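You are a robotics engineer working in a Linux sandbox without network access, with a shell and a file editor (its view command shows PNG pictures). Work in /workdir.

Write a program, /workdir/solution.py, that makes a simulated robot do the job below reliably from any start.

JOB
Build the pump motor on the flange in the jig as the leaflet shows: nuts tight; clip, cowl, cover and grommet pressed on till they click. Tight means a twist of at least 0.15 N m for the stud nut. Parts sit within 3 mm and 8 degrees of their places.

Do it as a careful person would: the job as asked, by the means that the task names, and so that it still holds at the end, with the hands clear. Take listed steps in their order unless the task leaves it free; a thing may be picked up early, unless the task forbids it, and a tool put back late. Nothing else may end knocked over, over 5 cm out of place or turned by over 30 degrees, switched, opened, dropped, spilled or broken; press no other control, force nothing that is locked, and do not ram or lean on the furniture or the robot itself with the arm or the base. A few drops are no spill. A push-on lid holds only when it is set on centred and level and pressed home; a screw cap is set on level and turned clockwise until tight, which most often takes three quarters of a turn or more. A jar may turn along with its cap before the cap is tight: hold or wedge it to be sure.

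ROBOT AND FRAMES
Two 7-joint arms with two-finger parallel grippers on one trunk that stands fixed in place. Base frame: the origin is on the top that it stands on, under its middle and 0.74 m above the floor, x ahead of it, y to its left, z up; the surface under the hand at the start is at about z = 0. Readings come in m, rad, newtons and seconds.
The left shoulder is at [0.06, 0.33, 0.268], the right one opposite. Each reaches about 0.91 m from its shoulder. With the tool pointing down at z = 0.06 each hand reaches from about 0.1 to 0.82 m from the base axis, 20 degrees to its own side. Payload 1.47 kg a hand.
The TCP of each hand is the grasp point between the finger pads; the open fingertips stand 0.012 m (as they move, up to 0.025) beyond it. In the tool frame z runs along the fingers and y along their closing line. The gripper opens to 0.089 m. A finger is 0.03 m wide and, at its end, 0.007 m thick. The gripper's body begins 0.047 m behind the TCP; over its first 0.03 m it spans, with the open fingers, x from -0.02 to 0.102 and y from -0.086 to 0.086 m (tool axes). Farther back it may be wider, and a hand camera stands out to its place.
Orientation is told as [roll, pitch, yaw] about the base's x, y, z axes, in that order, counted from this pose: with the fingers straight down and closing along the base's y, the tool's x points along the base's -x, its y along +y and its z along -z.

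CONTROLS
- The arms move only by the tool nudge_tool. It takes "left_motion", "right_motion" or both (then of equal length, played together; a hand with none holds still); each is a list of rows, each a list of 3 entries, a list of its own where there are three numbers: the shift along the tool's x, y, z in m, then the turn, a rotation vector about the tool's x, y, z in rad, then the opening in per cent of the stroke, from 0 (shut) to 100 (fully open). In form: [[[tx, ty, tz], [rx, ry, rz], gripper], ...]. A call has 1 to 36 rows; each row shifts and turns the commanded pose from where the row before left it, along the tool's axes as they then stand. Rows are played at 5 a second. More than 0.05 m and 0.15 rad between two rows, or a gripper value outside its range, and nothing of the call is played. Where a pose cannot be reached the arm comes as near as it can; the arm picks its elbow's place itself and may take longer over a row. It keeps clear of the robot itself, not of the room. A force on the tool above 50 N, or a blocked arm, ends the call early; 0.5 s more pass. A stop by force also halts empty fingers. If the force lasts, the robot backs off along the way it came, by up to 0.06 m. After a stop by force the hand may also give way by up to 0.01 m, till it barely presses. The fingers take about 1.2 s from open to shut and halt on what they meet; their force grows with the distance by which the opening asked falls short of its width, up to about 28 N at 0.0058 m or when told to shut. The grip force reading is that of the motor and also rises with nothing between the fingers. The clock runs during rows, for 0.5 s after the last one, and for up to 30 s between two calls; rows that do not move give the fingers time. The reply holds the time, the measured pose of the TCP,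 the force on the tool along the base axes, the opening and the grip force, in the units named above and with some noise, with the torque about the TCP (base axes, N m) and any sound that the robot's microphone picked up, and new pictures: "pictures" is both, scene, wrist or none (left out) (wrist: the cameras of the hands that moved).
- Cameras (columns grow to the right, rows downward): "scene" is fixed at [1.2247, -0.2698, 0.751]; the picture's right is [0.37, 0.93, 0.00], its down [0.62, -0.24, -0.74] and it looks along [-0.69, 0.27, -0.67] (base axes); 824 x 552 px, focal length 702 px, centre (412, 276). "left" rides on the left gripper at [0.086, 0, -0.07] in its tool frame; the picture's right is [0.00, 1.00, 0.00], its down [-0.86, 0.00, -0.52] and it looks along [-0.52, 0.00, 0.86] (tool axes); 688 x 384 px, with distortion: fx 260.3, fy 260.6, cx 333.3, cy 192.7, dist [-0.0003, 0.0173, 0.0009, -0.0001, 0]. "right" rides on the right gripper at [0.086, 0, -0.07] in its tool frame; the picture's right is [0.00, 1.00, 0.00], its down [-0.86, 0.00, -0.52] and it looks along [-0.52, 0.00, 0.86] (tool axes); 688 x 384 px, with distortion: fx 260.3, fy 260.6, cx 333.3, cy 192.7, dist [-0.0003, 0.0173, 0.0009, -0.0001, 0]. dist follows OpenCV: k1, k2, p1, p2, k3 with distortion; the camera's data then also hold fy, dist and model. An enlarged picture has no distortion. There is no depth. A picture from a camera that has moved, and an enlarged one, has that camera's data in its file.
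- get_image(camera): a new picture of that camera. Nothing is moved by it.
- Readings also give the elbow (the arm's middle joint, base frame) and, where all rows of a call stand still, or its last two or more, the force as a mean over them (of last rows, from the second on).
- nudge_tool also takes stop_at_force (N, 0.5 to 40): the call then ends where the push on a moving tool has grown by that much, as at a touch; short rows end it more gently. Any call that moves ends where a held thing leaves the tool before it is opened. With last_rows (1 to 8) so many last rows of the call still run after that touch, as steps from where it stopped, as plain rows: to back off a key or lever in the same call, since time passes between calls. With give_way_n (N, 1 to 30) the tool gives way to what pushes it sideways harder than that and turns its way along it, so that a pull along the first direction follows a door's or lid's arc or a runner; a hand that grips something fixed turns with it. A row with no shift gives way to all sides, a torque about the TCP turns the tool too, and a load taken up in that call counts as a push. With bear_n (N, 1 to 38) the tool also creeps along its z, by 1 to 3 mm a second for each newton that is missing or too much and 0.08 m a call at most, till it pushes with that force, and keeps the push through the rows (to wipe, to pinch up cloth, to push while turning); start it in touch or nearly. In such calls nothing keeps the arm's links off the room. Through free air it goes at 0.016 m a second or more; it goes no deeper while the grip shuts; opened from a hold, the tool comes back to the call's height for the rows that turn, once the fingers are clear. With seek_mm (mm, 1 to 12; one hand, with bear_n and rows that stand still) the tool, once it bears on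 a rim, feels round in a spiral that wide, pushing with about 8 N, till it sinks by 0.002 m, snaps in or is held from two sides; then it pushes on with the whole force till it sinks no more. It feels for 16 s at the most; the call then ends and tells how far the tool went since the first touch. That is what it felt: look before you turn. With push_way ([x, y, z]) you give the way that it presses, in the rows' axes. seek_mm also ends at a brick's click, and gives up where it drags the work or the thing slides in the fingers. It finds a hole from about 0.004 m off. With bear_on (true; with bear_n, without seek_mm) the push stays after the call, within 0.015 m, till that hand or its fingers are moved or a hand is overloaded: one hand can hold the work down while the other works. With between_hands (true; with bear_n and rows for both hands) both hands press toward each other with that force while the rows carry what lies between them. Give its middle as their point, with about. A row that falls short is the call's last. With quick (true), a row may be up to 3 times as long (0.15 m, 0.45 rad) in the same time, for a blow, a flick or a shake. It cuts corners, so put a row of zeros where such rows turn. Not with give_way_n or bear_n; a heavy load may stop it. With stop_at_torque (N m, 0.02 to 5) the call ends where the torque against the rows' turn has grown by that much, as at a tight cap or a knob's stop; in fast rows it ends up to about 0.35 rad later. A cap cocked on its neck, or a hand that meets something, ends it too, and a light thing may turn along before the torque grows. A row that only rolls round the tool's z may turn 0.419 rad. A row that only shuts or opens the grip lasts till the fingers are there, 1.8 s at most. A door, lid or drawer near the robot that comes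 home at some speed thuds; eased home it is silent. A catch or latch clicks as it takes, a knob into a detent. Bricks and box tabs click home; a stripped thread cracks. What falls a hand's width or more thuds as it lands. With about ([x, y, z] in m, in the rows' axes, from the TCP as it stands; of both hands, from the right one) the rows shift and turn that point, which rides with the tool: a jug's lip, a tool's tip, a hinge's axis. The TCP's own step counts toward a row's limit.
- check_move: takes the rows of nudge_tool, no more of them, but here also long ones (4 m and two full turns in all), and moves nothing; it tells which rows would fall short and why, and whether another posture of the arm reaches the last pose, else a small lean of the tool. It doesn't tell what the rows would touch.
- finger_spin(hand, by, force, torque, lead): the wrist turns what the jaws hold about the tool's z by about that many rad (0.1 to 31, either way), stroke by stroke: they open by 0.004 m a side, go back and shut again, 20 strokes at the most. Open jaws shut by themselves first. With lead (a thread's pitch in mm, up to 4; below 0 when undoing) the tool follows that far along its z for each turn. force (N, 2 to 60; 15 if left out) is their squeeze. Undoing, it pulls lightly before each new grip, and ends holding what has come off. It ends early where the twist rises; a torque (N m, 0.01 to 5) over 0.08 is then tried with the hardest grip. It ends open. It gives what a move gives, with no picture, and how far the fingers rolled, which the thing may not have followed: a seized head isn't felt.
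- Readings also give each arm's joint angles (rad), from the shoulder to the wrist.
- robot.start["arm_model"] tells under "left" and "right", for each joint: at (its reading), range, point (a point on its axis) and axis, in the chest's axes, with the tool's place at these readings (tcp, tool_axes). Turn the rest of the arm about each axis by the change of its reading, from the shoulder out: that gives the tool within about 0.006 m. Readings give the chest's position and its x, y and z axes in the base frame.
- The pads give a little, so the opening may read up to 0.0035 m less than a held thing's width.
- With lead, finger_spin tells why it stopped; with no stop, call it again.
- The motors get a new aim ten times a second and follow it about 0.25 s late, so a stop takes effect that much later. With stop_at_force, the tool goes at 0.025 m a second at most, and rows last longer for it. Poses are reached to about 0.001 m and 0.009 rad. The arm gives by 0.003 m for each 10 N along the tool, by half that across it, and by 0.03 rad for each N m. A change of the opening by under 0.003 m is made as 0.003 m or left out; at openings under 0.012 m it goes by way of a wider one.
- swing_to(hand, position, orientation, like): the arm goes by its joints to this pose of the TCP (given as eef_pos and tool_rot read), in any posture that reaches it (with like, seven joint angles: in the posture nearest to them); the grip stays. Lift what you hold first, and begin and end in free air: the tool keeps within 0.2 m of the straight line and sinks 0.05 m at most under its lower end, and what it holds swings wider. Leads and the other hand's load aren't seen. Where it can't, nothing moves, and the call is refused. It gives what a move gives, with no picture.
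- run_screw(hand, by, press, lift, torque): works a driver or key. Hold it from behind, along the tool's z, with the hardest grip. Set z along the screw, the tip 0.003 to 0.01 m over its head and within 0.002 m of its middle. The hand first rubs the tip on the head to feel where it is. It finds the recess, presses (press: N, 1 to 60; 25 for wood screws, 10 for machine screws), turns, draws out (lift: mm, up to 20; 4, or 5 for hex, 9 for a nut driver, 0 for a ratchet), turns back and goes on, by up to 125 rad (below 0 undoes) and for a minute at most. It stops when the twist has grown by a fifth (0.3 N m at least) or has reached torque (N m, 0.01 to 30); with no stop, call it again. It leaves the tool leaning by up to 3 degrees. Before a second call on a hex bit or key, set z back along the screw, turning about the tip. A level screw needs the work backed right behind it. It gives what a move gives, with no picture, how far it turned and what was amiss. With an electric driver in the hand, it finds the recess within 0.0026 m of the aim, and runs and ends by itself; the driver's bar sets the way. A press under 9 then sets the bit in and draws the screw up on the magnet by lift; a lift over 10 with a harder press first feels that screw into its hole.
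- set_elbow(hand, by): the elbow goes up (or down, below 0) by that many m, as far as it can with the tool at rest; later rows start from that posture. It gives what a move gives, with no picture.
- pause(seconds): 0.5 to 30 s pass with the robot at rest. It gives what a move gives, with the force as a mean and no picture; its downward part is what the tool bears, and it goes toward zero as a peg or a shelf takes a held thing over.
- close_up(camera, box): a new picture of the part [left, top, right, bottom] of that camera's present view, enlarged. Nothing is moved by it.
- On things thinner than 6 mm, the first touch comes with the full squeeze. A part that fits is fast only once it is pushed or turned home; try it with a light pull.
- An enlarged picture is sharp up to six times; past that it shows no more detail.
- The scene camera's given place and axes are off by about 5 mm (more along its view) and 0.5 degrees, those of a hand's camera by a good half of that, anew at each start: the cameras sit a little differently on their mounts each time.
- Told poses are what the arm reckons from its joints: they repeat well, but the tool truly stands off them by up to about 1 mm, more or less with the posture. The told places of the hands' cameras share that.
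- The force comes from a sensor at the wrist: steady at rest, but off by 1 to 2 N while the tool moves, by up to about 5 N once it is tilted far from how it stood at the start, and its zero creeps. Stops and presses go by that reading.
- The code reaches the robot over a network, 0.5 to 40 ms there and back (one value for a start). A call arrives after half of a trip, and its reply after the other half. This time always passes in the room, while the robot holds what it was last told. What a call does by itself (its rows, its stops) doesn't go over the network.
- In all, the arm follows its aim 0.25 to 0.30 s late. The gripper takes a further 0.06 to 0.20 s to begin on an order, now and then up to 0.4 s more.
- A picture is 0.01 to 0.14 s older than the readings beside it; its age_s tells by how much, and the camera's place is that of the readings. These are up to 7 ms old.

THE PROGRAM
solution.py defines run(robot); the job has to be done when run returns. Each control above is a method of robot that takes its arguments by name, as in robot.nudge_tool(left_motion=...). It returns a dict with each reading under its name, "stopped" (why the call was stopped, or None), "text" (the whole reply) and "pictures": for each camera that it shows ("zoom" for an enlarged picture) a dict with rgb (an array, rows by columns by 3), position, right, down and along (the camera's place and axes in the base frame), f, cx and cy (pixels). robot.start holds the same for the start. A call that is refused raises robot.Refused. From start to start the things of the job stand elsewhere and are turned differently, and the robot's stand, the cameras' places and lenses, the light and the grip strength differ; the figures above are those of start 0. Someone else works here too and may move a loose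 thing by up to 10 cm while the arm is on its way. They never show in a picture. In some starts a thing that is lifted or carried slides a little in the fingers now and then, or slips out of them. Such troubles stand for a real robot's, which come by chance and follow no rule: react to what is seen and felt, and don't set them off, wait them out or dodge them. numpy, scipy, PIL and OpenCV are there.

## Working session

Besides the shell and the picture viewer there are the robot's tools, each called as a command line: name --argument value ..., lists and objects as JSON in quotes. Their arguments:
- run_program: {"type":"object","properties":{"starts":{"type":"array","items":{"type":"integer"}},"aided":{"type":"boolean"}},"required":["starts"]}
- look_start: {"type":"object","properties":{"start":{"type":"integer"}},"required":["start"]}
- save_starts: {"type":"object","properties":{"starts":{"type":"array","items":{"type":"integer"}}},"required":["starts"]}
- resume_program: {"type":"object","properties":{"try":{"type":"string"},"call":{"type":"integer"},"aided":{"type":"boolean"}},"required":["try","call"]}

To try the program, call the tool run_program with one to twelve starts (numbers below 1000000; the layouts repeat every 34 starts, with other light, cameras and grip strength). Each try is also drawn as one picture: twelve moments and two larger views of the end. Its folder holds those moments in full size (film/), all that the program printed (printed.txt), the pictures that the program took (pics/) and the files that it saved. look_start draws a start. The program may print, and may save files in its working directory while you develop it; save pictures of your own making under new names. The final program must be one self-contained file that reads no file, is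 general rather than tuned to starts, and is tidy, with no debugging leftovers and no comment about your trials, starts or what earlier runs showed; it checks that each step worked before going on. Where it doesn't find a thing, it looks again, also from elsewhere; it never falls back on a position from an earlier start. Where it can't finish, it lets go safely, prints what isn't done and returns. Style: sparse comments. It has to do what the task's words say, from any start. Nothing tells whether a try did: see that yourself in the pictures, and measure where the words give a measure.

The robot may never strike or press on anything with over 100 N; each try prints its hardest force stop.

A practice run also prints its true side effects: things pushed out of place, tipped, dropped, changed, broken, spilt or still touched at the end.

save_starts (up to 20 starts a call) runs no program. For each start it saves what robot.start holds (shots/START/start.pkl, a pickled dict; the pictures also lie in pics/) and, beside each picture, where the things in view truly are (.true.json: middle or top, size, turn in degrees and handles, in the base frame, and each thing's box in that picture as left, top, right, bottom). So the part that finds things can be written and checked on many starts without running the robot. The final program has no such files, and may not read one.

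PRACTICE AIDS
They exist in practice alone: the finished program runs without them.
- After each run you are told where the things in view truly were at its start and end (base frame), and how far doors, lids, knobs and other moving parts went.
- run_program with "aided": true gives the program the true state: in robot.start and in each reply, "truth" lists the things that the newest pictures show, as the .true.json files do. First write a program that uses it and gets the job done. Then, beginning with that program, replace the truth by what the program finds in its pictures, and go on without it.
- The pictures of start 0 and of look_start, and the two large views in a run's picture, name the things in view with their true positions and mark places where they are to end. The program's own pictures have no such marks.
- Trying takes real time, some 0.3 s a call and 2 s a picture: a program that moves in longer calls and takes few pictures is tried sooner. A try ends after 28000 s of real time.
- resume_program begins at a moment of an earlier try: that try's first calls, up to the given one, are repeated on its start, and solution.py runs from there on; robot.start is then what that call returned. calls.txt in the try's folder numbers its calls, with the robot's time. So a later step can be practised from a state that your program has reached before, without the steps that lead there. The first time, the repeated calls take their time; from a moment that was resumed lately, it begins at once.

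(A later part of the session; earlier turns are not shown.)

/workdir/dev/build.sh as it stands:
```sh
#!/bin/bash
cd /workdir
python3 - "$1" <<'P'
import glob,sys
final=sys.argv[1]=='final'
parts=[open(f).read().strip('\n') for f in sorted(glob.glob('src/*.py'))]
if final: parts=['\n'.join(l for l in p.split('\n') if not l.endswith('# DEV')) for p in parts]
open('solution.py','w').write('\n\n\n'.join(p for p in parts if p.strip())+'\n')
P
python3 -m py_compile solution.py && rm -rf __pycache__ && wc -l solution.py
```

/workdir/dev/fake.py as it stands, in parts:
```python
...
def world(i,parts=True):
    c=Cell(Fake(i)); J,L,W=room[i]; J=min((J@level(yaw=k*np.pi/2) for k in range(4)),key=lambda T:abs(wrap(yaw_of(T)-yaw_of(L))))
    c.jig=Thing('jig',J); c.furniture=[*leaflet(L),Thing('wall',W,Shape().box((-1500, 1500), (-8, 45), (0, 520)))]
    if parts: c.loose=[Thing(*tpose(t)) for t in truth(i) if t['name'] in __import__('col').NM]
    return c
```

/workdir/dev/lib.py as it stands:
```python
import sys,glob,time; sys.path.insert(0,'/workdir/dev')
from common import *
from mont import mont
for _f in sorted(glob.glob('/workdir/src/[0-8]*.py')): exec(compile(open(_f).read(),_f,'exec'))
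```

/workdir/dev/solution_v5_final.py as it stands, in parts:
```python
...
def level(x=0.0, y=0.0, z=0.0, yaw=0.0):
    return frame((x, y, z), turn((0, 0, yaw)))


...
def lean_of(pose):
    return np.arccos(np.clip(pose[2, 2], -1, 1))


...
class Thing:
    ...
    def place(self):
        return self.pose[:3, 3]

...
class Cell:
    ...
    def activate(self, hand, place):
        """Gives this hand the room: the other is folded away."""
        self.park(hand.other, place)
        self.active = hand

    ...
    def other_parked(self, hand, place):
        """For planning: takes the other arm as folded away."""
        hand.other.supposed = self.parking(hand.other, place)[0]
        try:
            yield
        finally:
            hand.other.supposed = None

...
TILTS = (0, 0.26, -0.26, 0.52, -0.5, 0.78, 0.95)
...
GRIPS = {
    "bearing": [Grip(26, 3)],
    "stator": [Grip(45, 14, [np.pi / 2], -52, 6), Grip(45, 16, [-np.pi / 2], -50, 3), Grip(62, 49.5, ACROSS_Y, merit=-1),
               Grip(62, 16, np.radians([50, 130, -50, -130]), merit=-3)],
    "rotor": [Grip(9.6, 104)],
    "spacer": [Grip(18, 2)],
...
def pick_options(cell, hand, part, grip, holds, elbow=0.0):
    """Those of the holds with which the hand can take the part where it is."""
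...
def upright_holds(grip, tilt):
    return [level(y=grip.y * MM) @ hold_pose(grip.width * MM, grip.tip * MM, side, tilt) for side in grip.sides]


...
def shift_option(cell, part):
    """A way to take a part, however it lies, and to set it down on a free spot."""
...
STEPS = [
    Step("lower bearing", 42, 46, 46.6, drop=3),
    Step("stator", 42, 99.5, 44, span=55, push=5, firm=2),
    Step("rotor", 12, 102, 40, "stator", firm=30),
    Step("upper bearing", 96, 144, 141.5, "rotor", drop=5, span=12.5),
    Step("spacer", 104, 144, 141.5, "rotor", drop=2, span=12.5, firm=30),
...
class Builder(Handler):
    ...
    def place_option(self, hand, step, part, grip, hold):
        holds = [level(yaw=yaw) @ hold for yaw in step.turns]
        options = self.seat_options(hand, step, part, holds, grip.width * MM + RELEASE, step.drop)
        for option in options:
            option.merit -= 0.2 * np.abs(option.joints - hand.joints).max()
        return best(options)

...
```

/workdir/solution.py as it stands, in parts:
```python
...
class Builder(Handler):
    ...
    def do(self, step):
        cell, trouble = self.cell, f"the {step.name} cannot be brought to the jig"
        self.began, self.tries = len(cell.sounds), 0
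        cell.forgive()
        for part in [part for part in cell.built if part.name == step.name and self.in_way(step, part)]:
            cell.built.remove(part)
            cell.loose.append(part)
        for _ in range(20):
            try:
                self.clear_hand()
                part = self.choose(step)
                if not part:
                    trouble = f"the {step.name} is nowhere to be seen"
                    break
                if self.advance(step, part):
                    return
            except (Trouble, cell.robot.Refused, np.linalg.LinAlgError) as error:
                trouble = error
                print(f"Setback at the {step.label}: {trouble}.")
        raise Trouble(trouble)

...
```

run_program --starts '[131,132,134,135,136,137,138,139,140,141,142,143]' --aided false

```text
start 131: the program ran to its end; ended at 1298 s after 726 calls; force stops 0; side effects: none; picture: runs/055_start131/film.png
truly, at the start (base frame, m): motor bearing middle [0.298, -0.21, 0.004], turned -140.0 degrees; motor stator middle [0.24, 0.069, 0.03], turned 21.0 degrees; motor rotor middle [0.157, 0.161, 0.066], turned -115.0 degrees; motor bearing middle [0.456, 0.219, 0.004], turned 16.0 degrees; bearing spacer middle [0.313, 0.143, 0.004], turned 158.0 degrees; rear shield middle [0.566, -0.17, 0.01], turned 127.0 degrees; dust seal middle [0.157, -0.117, 0.004], turned -136.0 degrees; motor fan middle [0.366, -0.24, 0.006], turned 137.0 degrees; motor capacitor middle [0.116, 0.016, 0.019], turned 153.0 degrees; connector block middle [0.336, 0.285, 0.018], turned -65.0 degrees; stud nut middle [0.507, -0.078, 0.007], turned -165.0 degrees; stud nut middle [0.468, -0.39, 0.007], turned -53.0 degrees; stud nut middle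 [0.272, -0.151, 0.007], turned 171.0 degrees; fan clip middle [0.321, -0.167, 0.006], turned 151.0 degrees; motor cowl middle [0.562, -0.372, 0.023], turned 167.0 degrees; box cover middle [0.436, -0.206, 0.013], turned 54.0 degrees
truly, at the end (base frame, m): motor bearing middle [0.389, -0.106, 0.046], turned -170.0 degrees; motor stator middle [0.376, -0.119, 0.072], turned -45.0 degrees; motor bearing middle [0.389, -0.106, 0.1], turned 0.0 degrees; bearing spacer middle [0.389, -0.106, 0.108], turned 96.0 degrees; rear shield middle [0.398, -0.097, 0.106], turned -46.0 degrees; motor fan middle [0.389, -0.106, 0.13], turned 167.0 degrees; connector block middle [0.36, -0.153, 0.081], turned 135.0 degrees; stud nut middle [0.421, -0.139, 0.115], turned -76.0 degrees; stud nut middle [0.422, -0.073, 0.115], turned 8.0 degrees; stud nut middle [0.357, -0.073, 0.115], turned 156.0 degrees; fan clip middle [0.389, -0.106, 0.143], turned 150.0 degrees; motor cowl middle [0.389, -0.106, 0.131], turned -118.0 degrees; box cover middle [0.351, -0.144, 0.099], turned 134.0 degrees; cable grommet middle [0.351, -0.144, 0.114], turned 116.0 degrees
The pump motor is built.

start 132: the program ran to its end; ended at 717 s after 528 calls; force stops 0; side effects: none; picture: runs/055_start132/film.png
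truly, at the start (base frame, m): motor bearing middle [0.41, -0.352, 0.004], turned -72.0 degrees; motor stator middle [0.451, 0.021, 0.03], turned -37.0 degrees; motor rotor middle [0.236, 0.058, 0.066], turned 141.0 degrees; motor bearing middle [0.128, 0.097, 0.004], turned 150.0 degrees; bearing spacer middle [0.281, -0.153, 0.004], turned -101.0 degrees; rear shield middle [0.489, -0.236, 0.01], turned -20.0 degrees; dust seal middle [0.307, 0.124, 0.004], turned -109.0 degrees; motor fan middle [0.6, -0.356, 0.006], turned -78.0 degrees; motor capacitor middle [0.193, -0.064, 0.019], turned -169.0 degrees; connector block middle [0.108, 0.043, 0.018], turned -137.0 degrees; stud nut middle [0.127, -0.069, 0.007], turned -22.0 degrees; stud nut middle [0.344, -0.382, 0.007], turned 137.0 degrees; fan clip middle [0.622, -0.091, 0.006], turned 90.0 degrees; motor cowl middle [0.246, -0.311, 0.023], turned 65.0 degrees; box cover middle [0.159, -0.124, 0.013], turned -139.0 degrees; cable grommet middle [0.403, -0.169, 0.008], turned 144.0 degrees
truly, at the end (base frame, m): motor bearing middle [0.41, -0.352, 0.004], turned -72.0 degrees; motor stator middle [0.181, 0.226, 0.03], turned -90.0 degrees; motor rotor middle [0.236, 0.058, 0.066], turned 141.0 degrees; motor bearing middle [0.353, -0.071, 0.046], turned 149.0 degrees; bearing spacer middle [0.281, -0.153, 0.004], turned -101.0 degrees; rear shield middle [0.489, -0.236, 0.01], turned -20.0 degrees; dust seal middle [0.307, 0.124, 0.004], turned -109.0 degrees; motor fan middle [0.6, -0.356, 0.006], turned -78.0 degrees; motor capacitor middle [0.193, -0.064, 0.019], turned -169.0 degrees; connector block middle [0.108, 0.043, 0.018], turned -137.0 degrees; stud nut middle [0.127, -0.069, 0.007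], turned -22.0 degrees; stud nut middle [0.156, -0.02, 0.007], turned 99.0 degrees; stud nut middle [0.344, -0.382, 0.007], turned 137.0 degrees; fan clip middle [0.622, -0.091, 0.006], turned 90.0 degrees; motor cowl middle [0.246, -0.311, 0.023], turned 65.0 degrees; box cover middle [0.159, -0.124, 0.013], turned -139.0 degrees
Setback at the stator: the stator slipped out of the left hand.
Setback at the stator: the stator has shifted in the fingers.
Setback at the stator: the stator has shifted in the fingers.
Setback at the stator: the stator has shifted in the fingers.
Setback at the stator: the stator has shifted in the fingers.
Setback at the stator: the stator has shifted in the fingers.
Setback at the stator: the stator has shifted in the fingers.
Setback at the stator: the stator slipped out of the right hand.
Stopped: the stator slipped out of the right hand. Not done: stator, rotor, upper bearing, spacer, shield, first nut, second nut, tightening of the first nut, third nut, seal, fan, clip, cowl, connector, capacitor, cover, grommet.

start 134: the program ran to its end; ended at 1254 s after 733 calls; force stops 0; side effects: none; picture: runs/055_start134/film.png
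truly, at the start (base frame, m): motor bearing middle [0.3, 0.207, 0.004], turned 49.0 degrees; motor stator middle [0.112, 0.131, 0.03], turned -87.0 degrees; motor rotor middle [0.504, -0.126, 0.066], turned 39.0 degrees; motor bearing middle [0.156, -0.019, 0.004], turned 98.0 degrees; bearing spacer middle [0.482, -0.029, 0.004], turned 45.0 degrees; rear shield middle [0.451, -0.214, 0.01], turned -143.0 degrees; dust seal middle [0.156, -0.181, 0.004], turned -163.0 degrees; motor fan middle [0.589, -0.111, 0.006], turned 76.0 degrees; motor capacitor middle [0.253, -0.087, 0.019], turned -156.0 degrees; connector block middle [0.108, -0.172, 0.018], turned 132.0 degrees; stud nut middle [0.329, -0.266, 0.007], turned 49.0 degrees; stud nut middle [0.303, -0.037, 0.007], turned -163.0 degrees; stud nut middle [0.321, 0.028, 0.007], turned -40.0 degrees; fan clip middle [0.382, -0.324, 0.006], turned -116.0 degrees; motor cowl middle [0.507, -0.376, 0.023], turned -124.0 degrees; box cover middle [0.271, -0.219, 0.013], turned -112.0 degrees
truly, at the end (base frame, m): motor bearing middle [0.389, -0.106, 0.1], turned 48.0 degrees; motor stator middle [0.375, -0.119, 0.072], turned -45.0 degrees; motor rotor middle [0.389, -0.105, 0.078], turned 55.0 degrees; bearing spacer middle [0.389, -0.105, 0.108], turned 15.0 degrees; rear shield middle [0.398, -0.097, 0.106], turned -44.0 degrees; motor fan middle [0.389, -0.105, 0.13], turned 61.0 degrees; motor capacitor middle [0.344, -0.138, 0.082], turned 176.0 degrees; stud nut middle [0.421, -0.073, 0.115], turned 96.0 degrees; stud nut middle [0.421, -0.138, 0.115], turned -132.0 degrees; stud nut middle [0.356, -0.073, 0.115], turned -54.0 degrees; fan clip middle [0.389, -0.105, 0.143], turned -116.0 degrees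; motor cowl middle [0.389, -0.106, 0.131], turned -48.0 degrees; box cover middle [0.35, -0.144, 0.099], turned -45.0 degrees; cable grommet middle [0.35, -0.144, 0.114], turned 168.0 degrees; pump motor leaflet middle [0.62, 0.137, 0.133], turned -45.0 degrees
The pump motor is built.

start 135: the program ran to its end; ended at 1350 s after 774 calls; force stops 0; side effects: none; picture: runs/055_start135/film.png
truly, at the start (base frame, m): motor bearing middle [0.371, -0.296, 0.004], turned 31.0 degrees; motor stator middle [0.104, 0.137, 0.03], turned -148.0 degrees; motor rotor middle [0.402, -0.004, 0.066], turned 103.0 degrees; motor bearing middle [0.231, 0.172, 0.004], turned 41.0 degrees; bearing spacer middle [0.196, -0.095, 0.004], turned 108.0 degrees; rear shield middle [0.506, -0.179, 0.01], turned -131.0 degrees; dust seal middle [0.249, -0.241, 0.004], turned 132.0 degrees; motor fan middle [0.53, -0.296, 0.006], turned 23.0 degrees; motor capacitor middle [0.11, -0.119, 0.019], turned -24.0 degrees; connector block middle [0.287, -0.07, 0.018], turned -160.0 degrees; stud nut middle [0.423, -0.08, 0.007], turned 169.0 degrees; stud nut middle [0.302, -0.262, 0.007], turned -108.0 degrees; stud nut middle [0.218, -0.268, 0.007], turned -128.0 degrees; fan clip middle [0.263, -0.007, 0.006], turned 143.0 degrees; motor cowl middle [0.437, -0.344, 0.023], turned -14.0 degrees; box cover middle [0.327, -0.365, 0.013], turned 8.0 degrees
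truly, at the end (base frame, m): motor bearing middle [0.354, -0.141, 0.046], turned 46.0 degrees; motor stator middle [0.341, -0.155, 0.072], turned -45.0 degrees; motor rotor middle [0.354, -0.141, 0.078], turned 73.0 degrees; motor bearing middle [0.354, -0.141, 0.1], turned -3.0 degrees; bearing spacer middle [0.354, -0.141, 0.108], turned 153.0 degrees; rear shield middle [0.363, -0.133, 0.106], turned -45.0 degrees; dust seal middle [0.354, -0.141, 0.12], turned 134.0 degrees; motor fan middle [0.354, -0.141, 0.13], turned 53.0 degrees; connector block middle [0.325, -0.189, 0.081], turned 135.0 degrees; stud nut middle [0.387, -0.174, 0.115], turned -146.0 degrees; stud nut middle [0.322, -0.108, 0.115], turned -148.0 degrees; stud nut middle [0.387, -0.109, 0.115], turned -143.0 degrees; fan clip middle [0.354, -0.141, 0.143], turned 97.0 degrees; motor cowl middle [0.354, -0.142, 0.131], turned -14.0 degrees; box cover middle [0.316, -0.18, 0.099], turned -45.0 degrees; cable grommet middle [0.316, -0.18, 0.114], turned -7.0 degrees
Setback at the stator: the stator has shifted in the fingers.
The pump motor is built.

start 136: the program ran to its end; ended at 1335 s after 822 calls; force stops 0; side effects: none; picture: runs/055_start136/film.png
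truly, at the start (base frame, m): motor bearing middle [0.359, -0.078, 0.004], turned -148.0 degrees; motor stator middle [0.253, 0.115, 0.03], turned -31.0 degrees; motor rotor middle [0.146, 0.09, 0.066], turned -96.0 degrees; motor bearing middle [0.522, 0.209, 0.004], turned -64.0 degrees; bearing spacer middle [0.336, -0.001, 0.004], turned -15.0 degrees; rear shield middle [0.694, 0.171, 0.01], turned -84.0 degrees; dust seal middle [0.11, 0.195, 0.004], turned 180.0 degrees; motor fan middle [0.379, 0.106, 0.006], turned -89.0 degrees; motor capacitor middle [0.305, 0.215, 0.019], turned -92.0 degrees; connector block middle [0.423, 0.181, 0.018], turned 176.0 degrees; stud nut middle [0.15, -0.04, 0.007], turned 141.0 degrees; stud nut middle [0.529, -0.107, 0.007], turned -50.0 degrees; stud nut middle [0.594, 0.002, 0.007], turned 165.0 degrees; fan clip middle [0.625, -0.103, 0.006], turned 134.0 degrees; motor cowl middle [0.864, 0.029, 0.023], turned -162.0 degrees; box cover middle [0.833, 0.232, 0.013], turned 105.0 degrees
truly, at the end (base frame, m): motor bearing middle [0.5, 0.05, 0.1], turned -101.0 degrees; motor stator middle [0.5, 0.031, 0.072], turned 0.0 degrees; motor bearing middle [0.499, 0.051, 0.046], turned -123.0 degrees; bearing spacer middle [0.499, 0.05, 0.108], turned -15.0 degrees; rear shield middle [0.5, 0.063, 0.106], turned 1.0 degrees; motor fan middle [0.5, 0.05, 0.13], turned -89.0 degrees; motor capacitor middle [0.491, -0.004, 0.082], turned 146.0 degrees; connector block middle [0.512, -0.004, 0.081], turned 0.0 degrees; stud nut middle [0.499, 0.097, 0.115], turned 164.0 degrees; stud nut middle [0.453, 0.05, 0.115], turned -81.0 degrees; stud nut middle [0.545, 0.051, 0.115], turned -157.0 degrees; fan clip middle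 [0.5, 0.05, 0.143], turned -165.0 degrees; motor cowl middle [0.5, 0.05, 0.131], turned -87.0 degrees; box cover middle [0.5, -0.004, 0.099], turned -180.0 degrees; cable grommet middle [0.5, -0.004, 0.114], turned 82.0 degrees; pump motor leaflet middle [0.498, 0.364, 0.133], turned 0.0 degrees
Setback at the clip: the clip slipped out of the right hand.
The pump motor is built.

start 137: the program ran to its end; ended at 1307 s after 782 calls; force stops 0; side effects: none; picture: runs/055_start137/film.png
truly, at the start (base frame, m): motor bearing middle [0.352, -0.157, 0.004], turned 134.0 degrees; motor stator middle [0.826, 0.033, 0.03], turned -100.0 degrees; motor rotor middle [0.738, -0.25, 0.066], turned -11.0 degrees; motor bearing middle [0.666, -0.107, 0.004], turned 95.0 degrees; bearing spacer middle [0.553, -0.19, 0.004], turned 33.0 degrees; rear shield middle [0.182, -0.079, 0.01], turned 95.0 degrees; dust seal middle [0.69, -0.158, 0.004], turned -40.0 degrees; motor fan middle [0.453, 0.077, 0.006], turned -44.0 degrees; motor capacitor middle [0.545, -0.051, 0.019], turned -48.0 degrees; connector block middle [0.516, 0.192, 0.018], turned -48.0 degrees; stud nut middle [0.146, 0.083, 0.007], turned -47.0 degrees; stud nut middle [0.427, -0.196, 0.007], turned -25.0 degrees; stud nut middle [0.477, -0.158, 0.007], turned 137.0 degrees; fan clip middle [0.564, -0.123, 0.006], turned 141.0 degrees; motor cowl middle [0.445, 0.187, 0.023], turned 105.0 degrees; box cover middle [0.303, 0.253, 0.013], turned 33.0 degrees
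truly, at the end (base frame, m): motor bearing middle [0.4, -0.05, 0.046], turned 179.0 degrees; motor stator middle [0.4, -0.031, 0.072], turned 180.0 degrees; motor rotor middle [0.4, -0.05, 0.078], turned 3.0 degrees; motor bearing middle [0.4, -0.05, 0.1], turned 154.0 degrees; bearing spacer middle [0.4, -0.049, 0.108], turned 33.0 degrees; rear shield middle [0.4, -0.063, 0.106], turned 180.0 degrees; dust seal middle [0.399, -0.05, 0.12], turned 27.0 degrees; motor fan middle [0.4, -0.05, 0.13], turned -30.0 degrees; motor capacitor middle [0.41, 0.004, 0.082], turned -33.0 degrees; connector block middle [0.388, 0.005, 0.081], turned -1.0 degrees; stud nut middle [0.4, -0.096, 0.115], turned -105.0 degrees; stud nut middle [0.446, -0.05, 0.115], turned -34.0 degrees; stud nut middle [0.354, -0.05, 0.115], turned 165.0 degrees; fan clip middle [0.4, -0.05, 0.143], turned 141.0 degrees; motor cowl middle [0.4, -0.05, 0.131], turned 135.0 degrees; box cover middle [0.4, 0.004, 0.099], turned 0.0 degrees
Setback at the stator: the stator has shifted in the fingers.
The pump motor is built.

start 138: the program ran to its end; ended at 1309 s after 774 calls; force stops 0; side effects: none; picture: runs/055_start138/film.png
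truly, at the start (base frame, m): motor bearing middle [0.402, 0.093, 0.004], turned 90.0 degrees; motor stator middle [0.539, -0.085, 0.03], turned -94.0 degrees; motor rotor middle [0.208, -0.041, 0.066], turned 169.0 degrees; motor bearing middle [0.456, -0.043, 0.004], turned -76.0 degrees; bearing spacer middle [0.27, -0.146, 0.004], turned 95.0 degrees; rear shield middle [0.49, -0.309, 0.01], turned 162.0 degrees; dust seal middle [0.382, -0.057, 0.004], turned -114.0 degrees; motor fan middle [0.152, -0.154, 0.006], turned -88.0 degrees; motor capacitor middle [0.518, 0.073, 0.019], turned -15.0 degrees; connector block middle [0.499, 0.248, 0.018], turned -144.0 degrees; stud nut middle [0.302, 0.165, 0.007], turned -118.0 degrees; stud nut middle [0.235, -0.102, 0.007], turned 10.0 degrees; stud nut middle [0.316, -0.27, 0.007], turned 138.0 degrees; fan clip middle [0.215, -0.202, 0.006], turned 82.0 degrees; motor cowl middle [0.577, -0.441, 0.023], turned -136.0 degrees; box cover middle [0.378, -0.325, 0.013], turned -107.0 degrees
truly, at the end (base frame, m): motor bearing middle [0.399, -0.149, 0.1], turned 30.0 degrees; motor stator middle [0.38, -0.15, 0.072], turned -91.0 degrees; motor bearing middle [0.399, -0.149, 0.046], turned -121.0 degrees; rear shield middle [0.412, -0.149, 0.106], turned -90.0 degrees; dust seal middle [0.399, -0.149, 0.12], turned -110.0 degrees; motor fan middle [0.399, -0.149, 0.13], turned -88.0 degrees; motor capacitor middle [0.345, -0.14, 0.082], turned -48.0 degrees; connector block middle [0.345, -0.162, 0.081], turned 89.0 degrees; stud nut middle [0.445, -0.149, 0.115], turned -154.0 degrees; stud nut middle [0.399, -0.103, 0.115], turned 29.0 degrees; stud nut middle [0.399, -0.196, 0.115], turned 142.0 degrees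; motor cowl middle [0.4, -0.149, 0.131], turned -90.0 degrees; box cover middle [0.345, -0.149, 0.099], turned -90.0 degrees; cable grommet middle [0.345, -0.149, 0.114], turned 176.0 degrees; pump motor leaflet middle [0.726, -0.172, 0.133], turned -91.0 degrees; motor flange middle [0.399, -0.15, 0.079], turned -90.0 degrees
Setback at the third nut: the nut is not where it was.
The pump motor is built.

start 139: the program ran to its end; ended at 1379 s after 803 calls; force stops 1, the hardest at 50 N; side effects: none; picture: runs/055_start139/film.png
truly, at the start (base frame, m): motor bearing middle [0.449, -0.217, 0.004], turned 65.0 degrees; motor stator middle [0.535, -0.066, 0.03], turned -75.0 degrees; motor rotor middle [0.537, 0.18, 0.066], turned -38.0 degrees; motor bearing middle [0.756, -0.096, 0.004], turned -169.0 degrees; bearing spacer middle [0.571, -0.182, 0.004], turned -178.0 degrees; rear shield middle [0.246, -0.107, 0.01], turned -153.0 degrees; dust seal middle [0.476, -0.17, 0.004], turned -90.0 degrees; motor fan middle [0.33, 0.169, 0.006], turned 60.0 degrees; motor capacitor middle [0.371, -0.175, 0.019], turned 121.0 degrees; connector block middle [0.657, -0.104, 0.018], turned 41.0 degrees; stud nut middle [0.639, 0.016, 0.007], turned -153.0 degrees; stud nut middle [0.336, 0.064, 0.007], turned 94.0 degrees; stud nut middle [0.71, -0.015, 0.007], turned 112.0 degrees; fan clip middle [0.331, -0.234, 0.006], turned 57.0 degrees; motor cowl middle [0.041, -0.208, 0.023], turned -124.0 degrees; box cover middle [0.218, 0.121, 0.013], turned 173.0 degrees
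truly, at the end (base frame, m): motor bearing middle [0.4, -0.051, 0.046], turned 79.0 degrees; motor stator middle [0.399, -0.032, 0.072], turned 180.0 degrees; motor rotor middle [0.4, -0.051, 0.078], turned -127.0 degrees; motor bearing middle [0.4, -0.051, 0.1], turned -88.0 degrees; bearing spacer middle [0.4, -0.05, 0.108], turned -147.0 degrees; rear shield middle [0.4, -0.063, 0.106], turned -180.0 degrees; dust seal middle [0.399, -0.051, 0.12], turned -90.0 degrees; motor fan middle [0.4, -0.051, 0.13], turned 61.0 degrees; motor capacitor middle [0.409, 0.004, 0.082], turned 133.0 degrees; stud nut middle [0.445, -0.051, 0.115], turned 153.0 degrees; stud nut middle [0.353, -0.051, 0.115], turned 118.0 degrees; stud nut middle [0.399, -0.097, 0.115], turned 46.0 degrees; fan clip middle [0.4, -0.051, 0.143], turned 42.0 degrees; motor cowl middle [0.4, -0.051, 0.131], turned -64.0 degrees; box cover middle [0.399, 0.004, 0.099], turned 180.0 degrees; cable grommet middle [0.399, 0.004, 0.114], turned -65.0 degrees
Setback at the upper bearing: the fingers missed the bearing.
Setback at the cowl: the left arm cannot swing there.
Setback at the cowl: the cowl is not where it was.
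The pump motor is built.

start 140: the program ran to its end; ended at 1313 s after 743 calls; force stops 0; side effects: none; picture: runs/055_start140/film.png
truly, at the start (base frame, m): motor bearing middle [0.271, -0.199, 0.004], turned -172.0 degrees; motor stator middle [0.219, -0.003, 0.03], turned -16.0 degrees; motor rotor middle [0.241, 0.141, 0.066], turned -146.0 degrees; motor bearing middle [0.131, 0.092, 0.004], turned 66.0 degrees; bearing spacer middle [0.162, 0.138, 0.004], turned -8.0 degrees; rear shield middle [0.466, -0.231, 0.01], turned 135.0 degrees; dust seal middle [0.475, -0.041, 0.004], turned 44.0 degrees; motor fan middle [0.536, -0.101, 0.006], turned 68.0 degrees; motor capacitor middle [0.292, -0.137, 0.019], turned -6.0 degrees; connector block middle [0.341, 0.173, 0.018], turned 87.0 degrees; stud nut middle [0.409, 0.008, 0.007], turned -32.0 degrees; stud nut middle [0.511, 0.022, 0.007], turned -118.0 degrees; stud nut middle [0.362, 0.019, 0.007], turned -130.0 degrees; fan clip middle [0.353, -0.29, 0.006], turned -121.0 degrees; motor cowl middle [0.418, -0.379, 0.023], turned 73.0 degrees; box cover middle [0.614, -0.366, 0.013], turned -56.0 degrees
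truly, at the end (base frame, m): motor bearing middle [0.388, -0.106, 0.046], turned -156.0 degrees; motor stator middle [0.375, -0.119, 0.072], turned -45.0 degrees; motor rotor middle [0.388, -0.106, 0.078], turned 124.0 degrees; rear shield middle [0.397, -0.097, 0.106], turned -45.0 degrees; dust seal middle [0.388, -0.106, 0.12], turned 27.0 degrees; motor fan middle [0.388, -0.106, 0.13], turned 98.0 degrees; motor capacitor middle [0.343, -0.138, 0.082], turned 0.0 degrees; connector block middle [0.358, -0.153, 0.081], turned -45.0 degrees; stud nut middle [0.421, -0.138, 0.115], turned -170.0 degrees; stud nut middle [0.421, -0.073, 0.115], turned 167.0 degrees; stud nut middle [0.356, -0.073, 0.115], turned -157.0 degrees; fan clip middle [0.388, -0.106, 0.143], turned -92.0 degrees; motor cowl middle [0.388, -0.106, 0.131], turned 117.0 degrees; box cover middle [0.35, -0.145, 0.099], turned 135.0 degrees; cable grommet middle [0.35, -0.145, 0.114], turned 122.0 degrees
The pump motor is built.

start 141: the program ran to its end; ended at 1392 s after 779 calls; force stops 0; side effects: none; picture: runs/055_start141/film.png
truly, at the start (base frame, m): motor bearing middle [0.54, 0.167, 0.004], turned 164.0 degrees; motor stator middle [0.831, -0.289, 0.03], turned 56.0 degrees; motor rotor middle [0.4, 0.071, 0.066], turned 9.0 degrees; motor bearing middle [0.616, -0.025, 0.004], turned 148.0 degrees; bearing spacer middle [0.693, -0.007, 0.004], turned 40.0 degrees; rear shield middle [0.349, -0.043, 0.01], turned 44.0 degrees; dust seal middle [0.785, -0.133, 0.004], turned 152.0 degrees; motor fan middle [0.144, -0.061, 0.006], turned -4.0 degrees; motor capacitor middle [0.8, 0.046, 0.019], turned 17.0 degrees; connector block middle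 [0.628, 0.078, 0.018], turned 144.0 degrees; stud nut middle [0.225, -0.062, 0.007], turned -8.0 degrees; stud nut middle [0.35, 0.161, 0.007], turned -3.0 degrees; stud nut middle [0.704, 0.087, 0.007], turned -15.0 degrees; fan clip middle [0.523, 0.09, 0.006], turned -6.0 degrees; motor cowl middle [0.552, -0.172, 0.023], turned -58.0 degrees; box cover middle [0.44, 0.237, 0.013], turned 65.0 degrees
truly, at the end (base frame, m): motor bearing middle [0.5, -0.05, 0.1], turned 165.0 degrees; motor stator middle [0.5, -0.031, 0.072], turned -180.0 degrees; motor rotor middle [0.5, -0.05, 0.078], turned -5.0 degrees; motor bearing middle [0.5, -0.05, 0.046], turned 132.0 degrees; bearing spacer middle [0.5, -0.05, 0.108], turned 101.0 degrees; rear shield middle [0.5, -0.062, 0.106], turned -179.0 degrees; motor capacitor middle [0.509, 0.005, 0.082], turned -126.0 degrees; connector block middle [0.487, 0.005, 0.081], turned 180.0 degrees; stud nut middle [0.5, -0.096, 0.115], turned -21.0 degrees; stud nut middle [0.546, -0.05, 0.115], turned -15.0 degrees; stud nut middle [0.454, -0.05, 0.115], turned -80.0 degrees; fan clip middle [0.5, -0.05, 0.143], turned -36.0 degrees; motor cowl middle [0.5, -0.05, 0.131], turned -58.0 degrees; box cover middle [0.5, 0.005, 0.099], turned 0.0 degrees; cable grommet middle [0.5, 0.005, 0.114], turned -36.0 degrees; pump motor leaflet middle [0.481, -0.341, 0.133], turned -176.0 degrees
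Setback at the stator: the right hand is stopped on its way.
Setback at the stator: the stator has shifted in the fingers.
The pump motor is built.

start 142: the program ran to its end; ended at 1361 s after 821 calls; force stops 0; side effects: none; picture: runs/055_start142/film.png
truly, at the start (base frame, m): motor bearing middle [0.127, 0.018, 0.004], turned -93.0 degrees; motor stator middle [0.268, 0.042, 0.03], turned -114.0 degrees; motor rotor middle [0.05, 0.156, 0.066], turned 108.0 degrees; motor bearing middle [0.525, -0.041, 0.004], turned -172.0 degrees; bearing spacer middle [0.577, 0.17, 0.004], turned -41.0 degrees; rear shield middle [0.445, 0.156, 0.011], turned 142.0 degrees; dust seal middle [0.547, -0.086, 0.004], turned 145.0 degrees; motor fan middle [0.444, -0.219, 0.006], turned -99.0 degrees; motor capacitor middle [0.292, -0.068, 0.019], turned -160.0 degrees; connector block middle [0.408, 0.059, 0.018], turned 65.0 degrees; stud nut middle [0.669, 0.044, 0.007], turned -63.0 degrees; stud nut middle [0.307, 0.169, 0.007], turned 147.0 degrees; stud nut middle [0.658, -0.109, 0.007], turned -26.0 degrees; fan clip middle [0.856, 0.259, 0.006], turned -16.0 degrees; motor cowl middle [0.868, -0.03, 0.023], turned 172.0 degrees; box cover middle [0.676, 0.181, 0.013], turned 122.0 degrees
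truly, at the end (base frame, m): motor stator middle [0.499, 0.031, 0.072], turned -1.0 degrees; motor bearing middle [0.5, 0.05, 0.046], turned -125.0 degrees; bearing spacer middle [0.5, 0.05, 0.108], turned -96.0 degrees; rear shield middle [0.499, 0.062, 0.106], turned 0.0 degrees; dust seal middle [0.499, 0.05, 0.12], turned 146.0 degrees; motor fan middle [0.499, 0.05, 0.13], turned -115.0 degrees; motor capacitor middle [0.489, -0.005, 0.082], turned -175.0 degrees; connector block middle [0.511, -0.005, 0.081], turned -180.0 degrees; stud nut middle [0.546, 0.05, 0.115], turned -21.0 degrees; stud nut middle [0.5, 0.096, 0.115], turned 105.0 degrees; fan clip middle [0.5, 0.05, 0.143], turned -15.0 degrees; motor cowl middle [0.5, 0.05, 0.131], turned 157.0 degrees; box cover middle [0.499, -0.005, 0.099], turned 179.0 degrees; cable grommet middle [0.499, -0.005, 0.114], turned -148.0 degrees; pump motor leaflet middle [0.562, 0.379, 0.133], turned 0.0 degrees
Setback at the third nut: the nut is not where it was.
The pump motor is built.

start 143: the program ran to its end; ended at 1365 s after 778 calls; force stops 0; side effects: none; picture: runs/055_start143/film.png
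truly, at the start (base frame, m): motor bearing middle [0.564, -0.097, 0.004], turned -50.0 degrees; motor stator middle [0.266, 0.114, 0.03], turned 147.0 degrees; motor rotor middle [0.33, 0.002, 0.066], turned 148.0 degrees; motor bearing middle [0.383, -0.21, 0.004], turned -131.0 degrees; bearing spacer middle [0.397, -0.11, 0.004], turned -79.0 degrees; rear shield middle [0.712, 0.169, 0.01], turned 29.0 degrees; dust seal middle [0.116, -0.022, 0.004], turned -141.0 degrees; motor fan middle [0.722, -0.054, 0.006], turned -158.0 degrees; motor capacitor middle [0.285, -0.12, 0.019], turned -18.0 degrees; connector block middle [0.408, -0.017, 0.018], turned 117.0 degrees; stud nut middle [0.37, -0.063, 0.007], turned -165.0 degrees; stud nut middle [0.587, 0.081, 0.007], turned 82.0 degrees; stud nut middle [0.611, 0.135, 0.007], turned -120.0 degrees; fan clip middle [0.617, -0.143, 0.006], turned -176.0 degrees; motor cowl middle [0.847, 0.274, 0.023], turned -176.0 degrees; box cover middle [0.852, -0.072, 0.013], turned 130.0 degrees
truly, at the end (base frame, m): motor bearing middle [0.5, 0.05, 0.046], turned -5.0 degrees; motor stator middle [0.5, 0.031, 0.072], turned 0.0 degrees; motor rotor middle [0.5, 0.05, 0.078], turned 103.0 degrees; motor bearing middle [0.5, 0.051, 0.1], turned -116.0 degrees; bearing spacer middle [0.5, 0.05, 0.108], turned -109.0 degrees; rear shield middle [0.5, 0.063, 0.106], turned 0.0 degrees; motor fan middle [0.501, 0.05, 0.13], turned -98.0 degrees; motor capacitor middle [0.491, -0.005, 0.082], turned 0.0 degrees; connector block middle [0.512, -0.004, 0.081], turned -180.0 degrees; stud nut middle [0.5, 0.097, 0.115], turned -180.0 degrees; stud nut middle [0.546, 0.051, 0.115], turned 86.0 degrees; stud nut middle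 [0.454, 0.051, 0.115], turned 106.0 degrees; fan clip middle [0.5, 0.05, 0.143], turned -176.0 degrees; motor cowl middle [0.5, 0.051, 0.131], turned -176.0 degrees; box cover middle [0.5, -0.004, 0.099], turned -180.0 degrees; cable grommet middle [0.5, -0.004, 0.114], turned -12.0 degrees
Setback at the third nut: the nut is not where it was.
The pump motor is built.
```

```bash
cd /workdir; md5sum solution.py dev/solution_v5_final.py; awk '$1>=95 && $1<=260' runs/055_start132/calls.txt | awk '{printf "%s:%s:%s  ", $1,$2,substr($4,1,2)} END{print ""}'; grep -l "stator has shifted\|stator slipped" runs/0[3-5]*/{log,printed}.txt 2>/dev/null
```

```text
3a9f0b951bd523338f16068924df9c92  solution.py
3a9f0b951bd523338f16068924df9c92  dev/solution_v5_final.py
95:73.7:sw  96:75.2:nu  97:76.9:nu  98:77.7:nu  99:78.4:nu  100:79.2:nu  101:80.0:nu  102:80.7:nu  103:81.5:nu  104:82.3:nu  105:83.4:nu  106:85.4:nu  107:88.5:sw  108:89.9:nu  109:94.1:sw  110:94.1:cl  111:95.8:nu  112:95.8:cl  113:97.1:nu  114:99.7:nu  115:101.4:nu  116:101.4:cl  117:102.8:nu  118:103.6:nu  119:103.6:cl  120:105.9:nu  121:107.4:nu  122:107.5:cl  123:110.9:sw  124:112.3:nu  125:112.3:cl  126:114.8:sw  127:114.8:cl  128:117.3:sw  129:117.3:cl  130:148.8:sw  131:151.0:sw  132:154.0:sw  133:156.5:nu  134:156.5:cl  135:158.1:nu  136:158.1:cl  137:159.4:nu  138:161.9:nu  139:163.8:nu  140:163.8:cl  141:165.4:nu  142:166.2:nu  143:166.2:cl  144:169.0:nu  145:171.9:sw  146:173.9:nu  147:176.1:nu  148:177.2:nu  149:178.4:nu  150:179.7:nu  151:181.5:nu  152:184.9:sw  153:185.9:nu  154:188.4:sw  155:188.4:cl  156:190.1:nu  157:190.1:cl  158:191.3:nu  159:193.9:nu  160:195.6:nu  161:195.6:cl  162:197.0:nu  163:197.8:nu  164:197.8:cl  165:200.2:nu  166:201.1:sw  167:203.2:nu  168:205.3:nu  169:206.5:nu  170:207.7:nu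  171:209.3:nu  172:211.0:nu  173:214.3:nu  174:215.2:sw  175:215.2:cl  176:216.9:nu  177:216.9:cl  178:218.1:nu  179:220.7:nu  180:222.4:nu  181:222.4:cl  182:224.0:nu  183:224.8:nu  184:224.8:cl  185:227.8:nu  186:228.9:sw  187:230.8:nu  188:233.0:nu  189:234.2:nu  190:235.3:nu  191:236.9:nu  192:238.7:nu  193:241.9:nu  194:242.7:sw  195:242.8:cl  196:244.4:nu  197:244.4:cl  198:245.6:nu  199:248.2:nu  200:250.2:nu  201:250.2:cl  202:251.6:nu  203:252.4:nu  204:252.4:cl  205:254.8:nu  206:255.6:sw  207:257.6:nu  208:259.8:nu  209:261.0:nu  210:262.3:nu  211:263.9:nu  212:265.7:nu  213:269.1:nu  214:269.9:sw  215:269.9:cl  216:271.5:nu  217:271.5:cl  218:272.8:nu  219:275.3:nu  220:277.3:nu  221:277.3:cl  222:278.9:nu  223:279.6:nu  224:279.7:cl  225:282.5:nu  226:283.5:sw  227:285.5:nu  228:287.6:nu  229:288.8:nu  230:290.0:nu  231:291.5:nu  232:293.3:nu  233:296.7:nu  234:297.6:sw  235:297.6:cl  236:299.3:nu  237:299.3:cl  238:300.5:nu  239:303.1:nu  240:304.8:nu  241:304.8:cl  242:306.4:nu  243:307.2:nu  244:307.2:cl  245:309.9:nu  246:310.8:sw  247:312.8:nu  248:314.9:nu  249:316.1:nu  250:317.0:nu  251:318.6:nu  252:320.4:nu  253:323.9:nu  254:324.8:sw  255:324.8:cl  256:326.4:nu  257:326.4:cl  258:327.7:nu  259:330.3:nu  260:332.0:nu  
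runs/030_start1/log.txt
runs/031_start1/log.txt
runs/031_start5/log.txt
runs/031_start9/log.txt
runs/034_start1/log.txt
runs/034_start11/log.txt
runs/035_start19/log.txt
runs/036_start36/log.txt
runs/036_start40/log.txt
runs/036_start41/log.txt
runs/036_start43/log.txt
runs/036_start45/log.txt
runs/036_start52/log.txt
runs/036_start53/log.txt
runs/039_start38/log.txt
runs/039_start41/log.txt
runs/050_start110/log.txt
runs/030_start1/printed.txt
runs/031_start1/printed.txt
runs/031_start5/printed.txt
runs/031_start9/printed.txt
runs/034_start1/printed.txt
runs/034_start11/printed.txt
runs/035_start19/printed.txt
runs/036_start52/printed.txt
runs/050_start110/printed.txt
runs/051_start128/printed.txt
runs/055_start132/printed.txt
runs/055_start135/printed.txt
runs/055_start137/printed.txt
runs/055_start141/printed.txt
```

View /workdir/runs/055_start132/film.png

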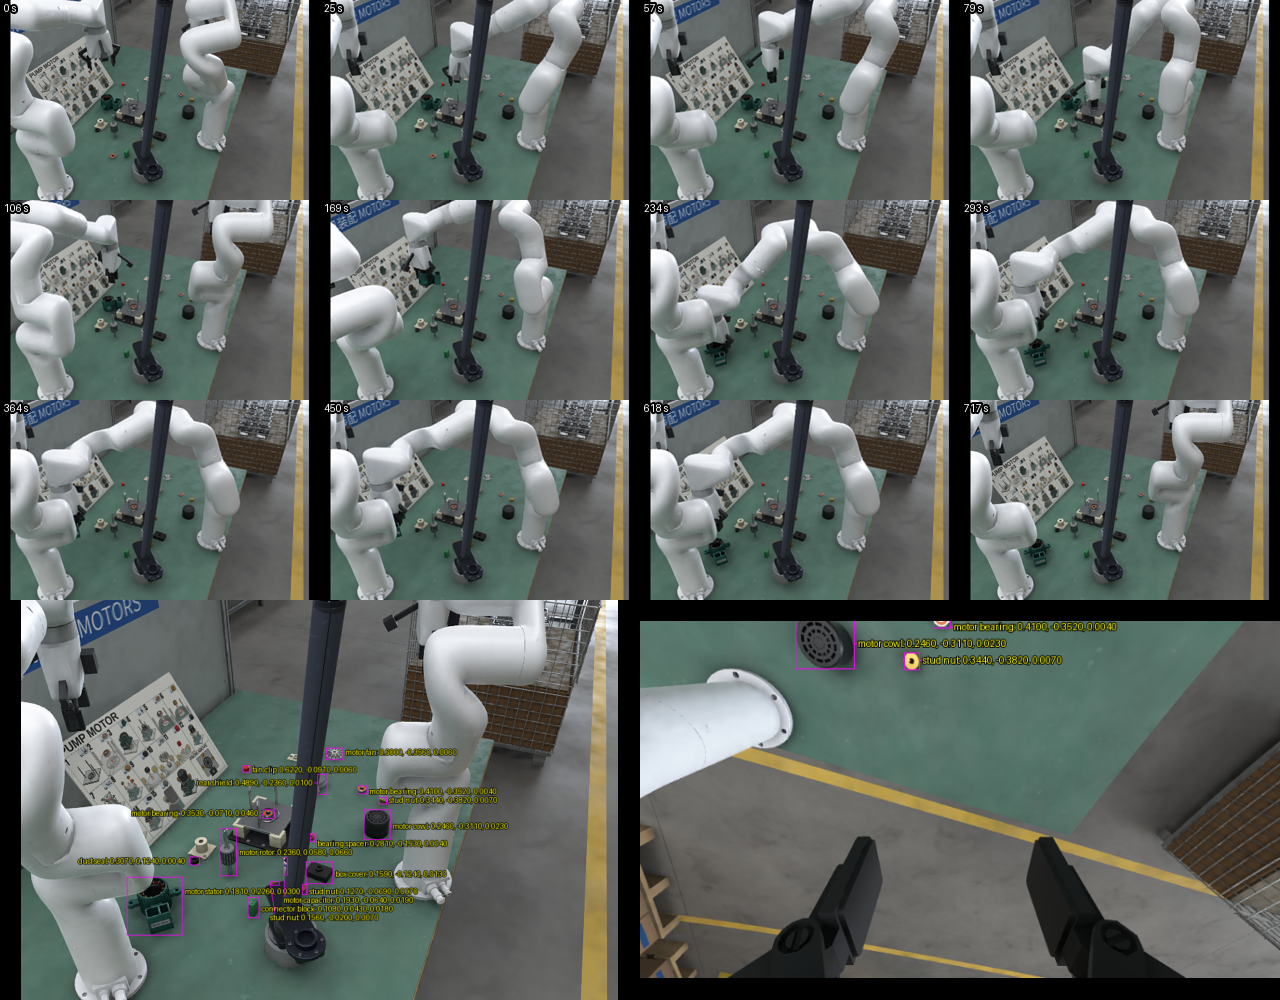

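```bash
cd /workdir && dev/build.sh && cat dev/fake.py | head -70; cd dev && timeout 300 python3 t7.py 30 2>&1 | grep -E "^[0-9]+ [0-9]+s"; cd .. && echo "STEPS = STEPS[:2]" >> solution.py && sed -i 's/        for _ in range(20):/        for _ in range(5):/' solution.py && grep -c "for _ in range(5):" solution.py
```

```text
2513 solution.py
import lib; from lib import *
from t3 import tpose
import os
lib._out[0]=open(os.devnull,'w')
room=pickle.load(open('/workdir/dev/room.pkl','rb'))
class Fake:
    class Refused(Exception): pass
    def __init__(s,i): s.start=start(i); s.r=dict(s.start,text='',stopped=None); s.arms={k:Arm(s.start,k) for k in ('left','right')}; s.n=0
    def put(s,h,q):
        T=s.arms[h].poses(q)[0]; s.r=dict(s.r); s.r[h+'_joint angles']=list(q); s.r[h+'_eef_pos']=T[:3,3]; s.r[h+'_tool_rot']=Rotation.from_matrix(T[:3,:3]@DOWN).as_euler('xyz'); return s.r
    def swing_to(s,hand,position,orientation,like): s.n+=1; return s.put(hand,np.array(like))
    def nudge_tool(s,left_motion=None,right_motion=None,**k):
        h='left' if left_motion else 'right'; q=np.array(s.r[h+'_joint angles']); T=s.arms[h].poses(q)[0]
        for t,r,g in left_motion or right_motion:
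            T=stepped(T,np.r_[t,r]); q=s.arms[h].solve(T[None],q)[0][0]; s.r[h+'_opening']=g/100*STROKE
        return s.put(h,q)
def world(i,parts=True):
    c=Cell(Fake(i)); J,L,W=room[i]; J=min((J@level(yaw=k*np.pi/2) for k in range(4)),key=lambda T:abs(wrap(yaw_of(T)-yaw_of(L))))
    c.jig=Thing('jig',J); c.furniture=[*leaflet(L),Thing('wall',W,Shape().box((-1500, 1500), (-8, 45), (0, 520)))]
    if parts: c.loose=[Thing(*tpose(t)) for t in truth(i) if t['name'] in __import__('col').NM]
    return c
30 21s 71 ['stator t15', 'nut:none', 'connector:move[0.11 0.04] t15 w20/20', 'capacitor:none']
1
```

run_program --starts '[132]' --aided true

```text
start 132: the program ran to its end; ended at 146 s after 154 calls; force stops 0; side effects: none; picture: runs/056_start132/film.png
truly, at the start (base frame, m): motor bearing middle [0.41, -0.352, 0.004], turned -72.0 degrees; motor stator middle [0.451, 0.021, 0.03], turned -37.0 degrees; motor rotor middle [0.236, 0.058, 0.066], turned 141.0 degrees; motor bearing middle [0.128, 0.097, 0.004], turned 150.0 degrees; bearing spacer middle [0.281, -0.153, 0.004], turned -101.0 degrees; rear shield middle [0.489, -0.236, 0.01], turned -20.0 degrees; dust seal middle [0.307, 0.124, 0.004], turned -109.0 degrees; motor fan middle [0.6, -0.356, 0.006], turned -78.0 degrees; motor capacitor middle [0.193, -0.064, 0.019], turned -169.0 degrees; connector block middle [0.108, 0.043, 0.018], turned -137.0 degrees; stud nut middle [0.127, -0.069, 0.007], turned -22.0 degrees; stud nut middle [0.344, -0.382, 0.007], turned 137.0 degrees; fan clip middle [0.622, -0.091, 0.006], turned 90.0 degrees; motor cowl middle [0.246, -0.311, 0.023], turned 65.0 degrees; box cover middle [0.159, -0.124, 0.013], turned -139.0 degrees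; cable grommet middle [0.403, -0.169, 0.008], turned 144.0 degrees
truly, at the end (base frame, m): motor bearing middle [0.41, -0.352, 0.004], turned -72.0 degrees; motor stator middle [0.34, -0.085, 0.072], turned -44.0 degrees; motor rotor middle [0.236, 0.058, 0.066], turned 141.0 degrees; bearing spacer middle [0.281, -0.153, 0.004], turned -101.0 degrees; rear shield middle [0.489, -0.236, 0.01], turned -20.0 degrees; dust seal middle [0.307, 0.124, 0.004], turned -109.0 degrees; motor fan middle [0.6, -0.356, 0.006], turned -78.0 degrees; motor capacitor middle [0.193, -0.064, 0.019], turned -169.0 degrees; connector block middle [0.108, 0.043, 0.018], turned -137.0 degrees; stud nut middle [0.127, -0.069, 0.007], turned -22.0 degrees; stud nut middle [0.156, -0.02, 0.007], turned 99.0 degrees; stud nut middle [0.344, -0.382, 0.007], turned 137.0 degrees; fan clip middle [0.622, -0.091, 0.006], turned 90.0 degrees; motor cowl middle [0.246, -0.311, 0.023], turned 65.0 degrees; box cover middle [0.159, -0.124, 0.013], turned -139.0 degrees; cable grommet middle [0.403, -0.169, 0.008], turned 144.0 degrees
[63 64s] survey []
[101 98s]   pressed bearing 44.48 -> 41.68 of 42 force 26.5 []
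[152 170s]   pressed stator 42.36 -> 42.36 of 42 force 2.1 []
The pump motor is built.
[154 173s] END 146.2
```

```bash
cd /workdir && dev/build.sh >/dev/null; grep -E "take stator|slide|held stator|insert stator" runs/056_start132/log.txt | tail -9; cat > dev/t23.py <<'P'
from fake import *
c=world(30); b=Builder(c)
for h in c.hands: h.calibrated=True
c.activate(c.hands[0],c.jig.place); c.activate(c.hands[1],c.jig.place)
st=STEPS[1]; p=[p for p in c.loose if p.name=='stator'][0]
print('first',p.place.round(3))
for tilt in TILTS[:4]:
  for h in c.hands:
    for g in GRIPS['stator'][:2]:
      with c.other_parked(h,p.place):
        hold=upright_holds(g,tilt)
        print('tilt %.2f'%tilt,h.side,g.y,'pick',len(pick_options(c,h,p,g,hold)),'place',bool(b.place_option(h,st,p,g,hold[0])))
p.pose=level(.2,.226,0,-np.pi/2)
for tilt in TILTS[:4]:
  for h in c.hands:
    for g in GRIPS['stator'][:2]:
      with c.other_parked(h,p.place):
        hold=upright_holds(g,tilt)
        print('tilt %.2f'%tilt,h.side,g.y,'pick',len(pick_options(c,h,p,g,hold)),'place',bool(b.place_option(h,st,p,g,hold[0])))
r=shift_option(c,p); print(r.hand.side,r.grip,np.degrees(np.pi-lean_of(r.pose)))
P
cd dev && python3 t23.py 2>&1 | cut -c1-200
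```

```text
[75 73s]   slide 0.69 swing 0.09
[81 81s]   slide 0.61 swing 0.09
[103 101s] take stator left tilt 0.0 45 14.47 0.13
[113 114s]   held stator 0.62 0 [ 0.55 -0.05  0.02] [ 0.   -0.    0.21]
[116 116s]   held stator 0.7 0 [ 0.48 -0.19  0.06] [ 0.43  0.6  -0.24]
[116 116s]   slide 1.09 swing 0.74
[117 119s] insert stator camera -89.91 merit 6.53
[122 124s]   held stator 0.71 0 [-0.75  0.22  0.43] [ 0.07  1.08 -0.24]
[122 124s]   slide 0.15 swing 1.75
first [0.462 0.036 0.   ]
tilt 0.00 left -52 pick 0 place True
tilt 0.00 left -50 pick 0 place True
tilt 0.00 right -52 pick 0 place True
tilt 0.00 right -50 pick 0 place True
tilt 0.26 left -52 pick 0 place True
tilt 0.26 left -50 pick 1 place True
tilt 0.26 right -52 pick 0 place True
tilt 0.26 right -50 pick 1 place False
tilt -0.26 left -52 pick 1 place False
tilt -0.26 left -50 pick 0 place True
tilt -0.26 right -52 pick 1 place False
tilt -0.26 right -50 pick 0 place False
tilt 0.52 left -52 pick 0 place True
tilt 0.52 left -50 pick 1 place True
tilt 0.52 right -52 pick 0 place False
tilt 0.52 right -50 pick 1 place False
tilt 0.00 left -52 pick 0 place True
tilt 0.00 left -50 pick 0 place True
tilt 0.00 right -52 pick 0 place True
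tilt 0.00 right -50 pick 0 place True
tilt 0.26 left -52 pick 0 place True
tilt 0.26 left -50 pick 0 place True
tilt 0.26 right -52 pick 0 place True
tilt 0.26 right -50 pick 0 place False
tilt -0.26 left -52 pick 0 place False
tilt -0.26 left -50 pick 0 place True
tilt -0.26 right -52 pick 1 place False
tilt -0.26 right -50 pick 0 place False
tilt 0.52 left -52 pick 0 place True
tilt 0.52 left -50 pick 0 place True
tilt 0.52 right -52 pick 0 place False
tilt 0.52 right -50 pick 0 place False
right Grip(width=62, tip=49.5, sides=array([0.    , 3.1416]), y=0, merit=-1, shut=0) 0.0
```

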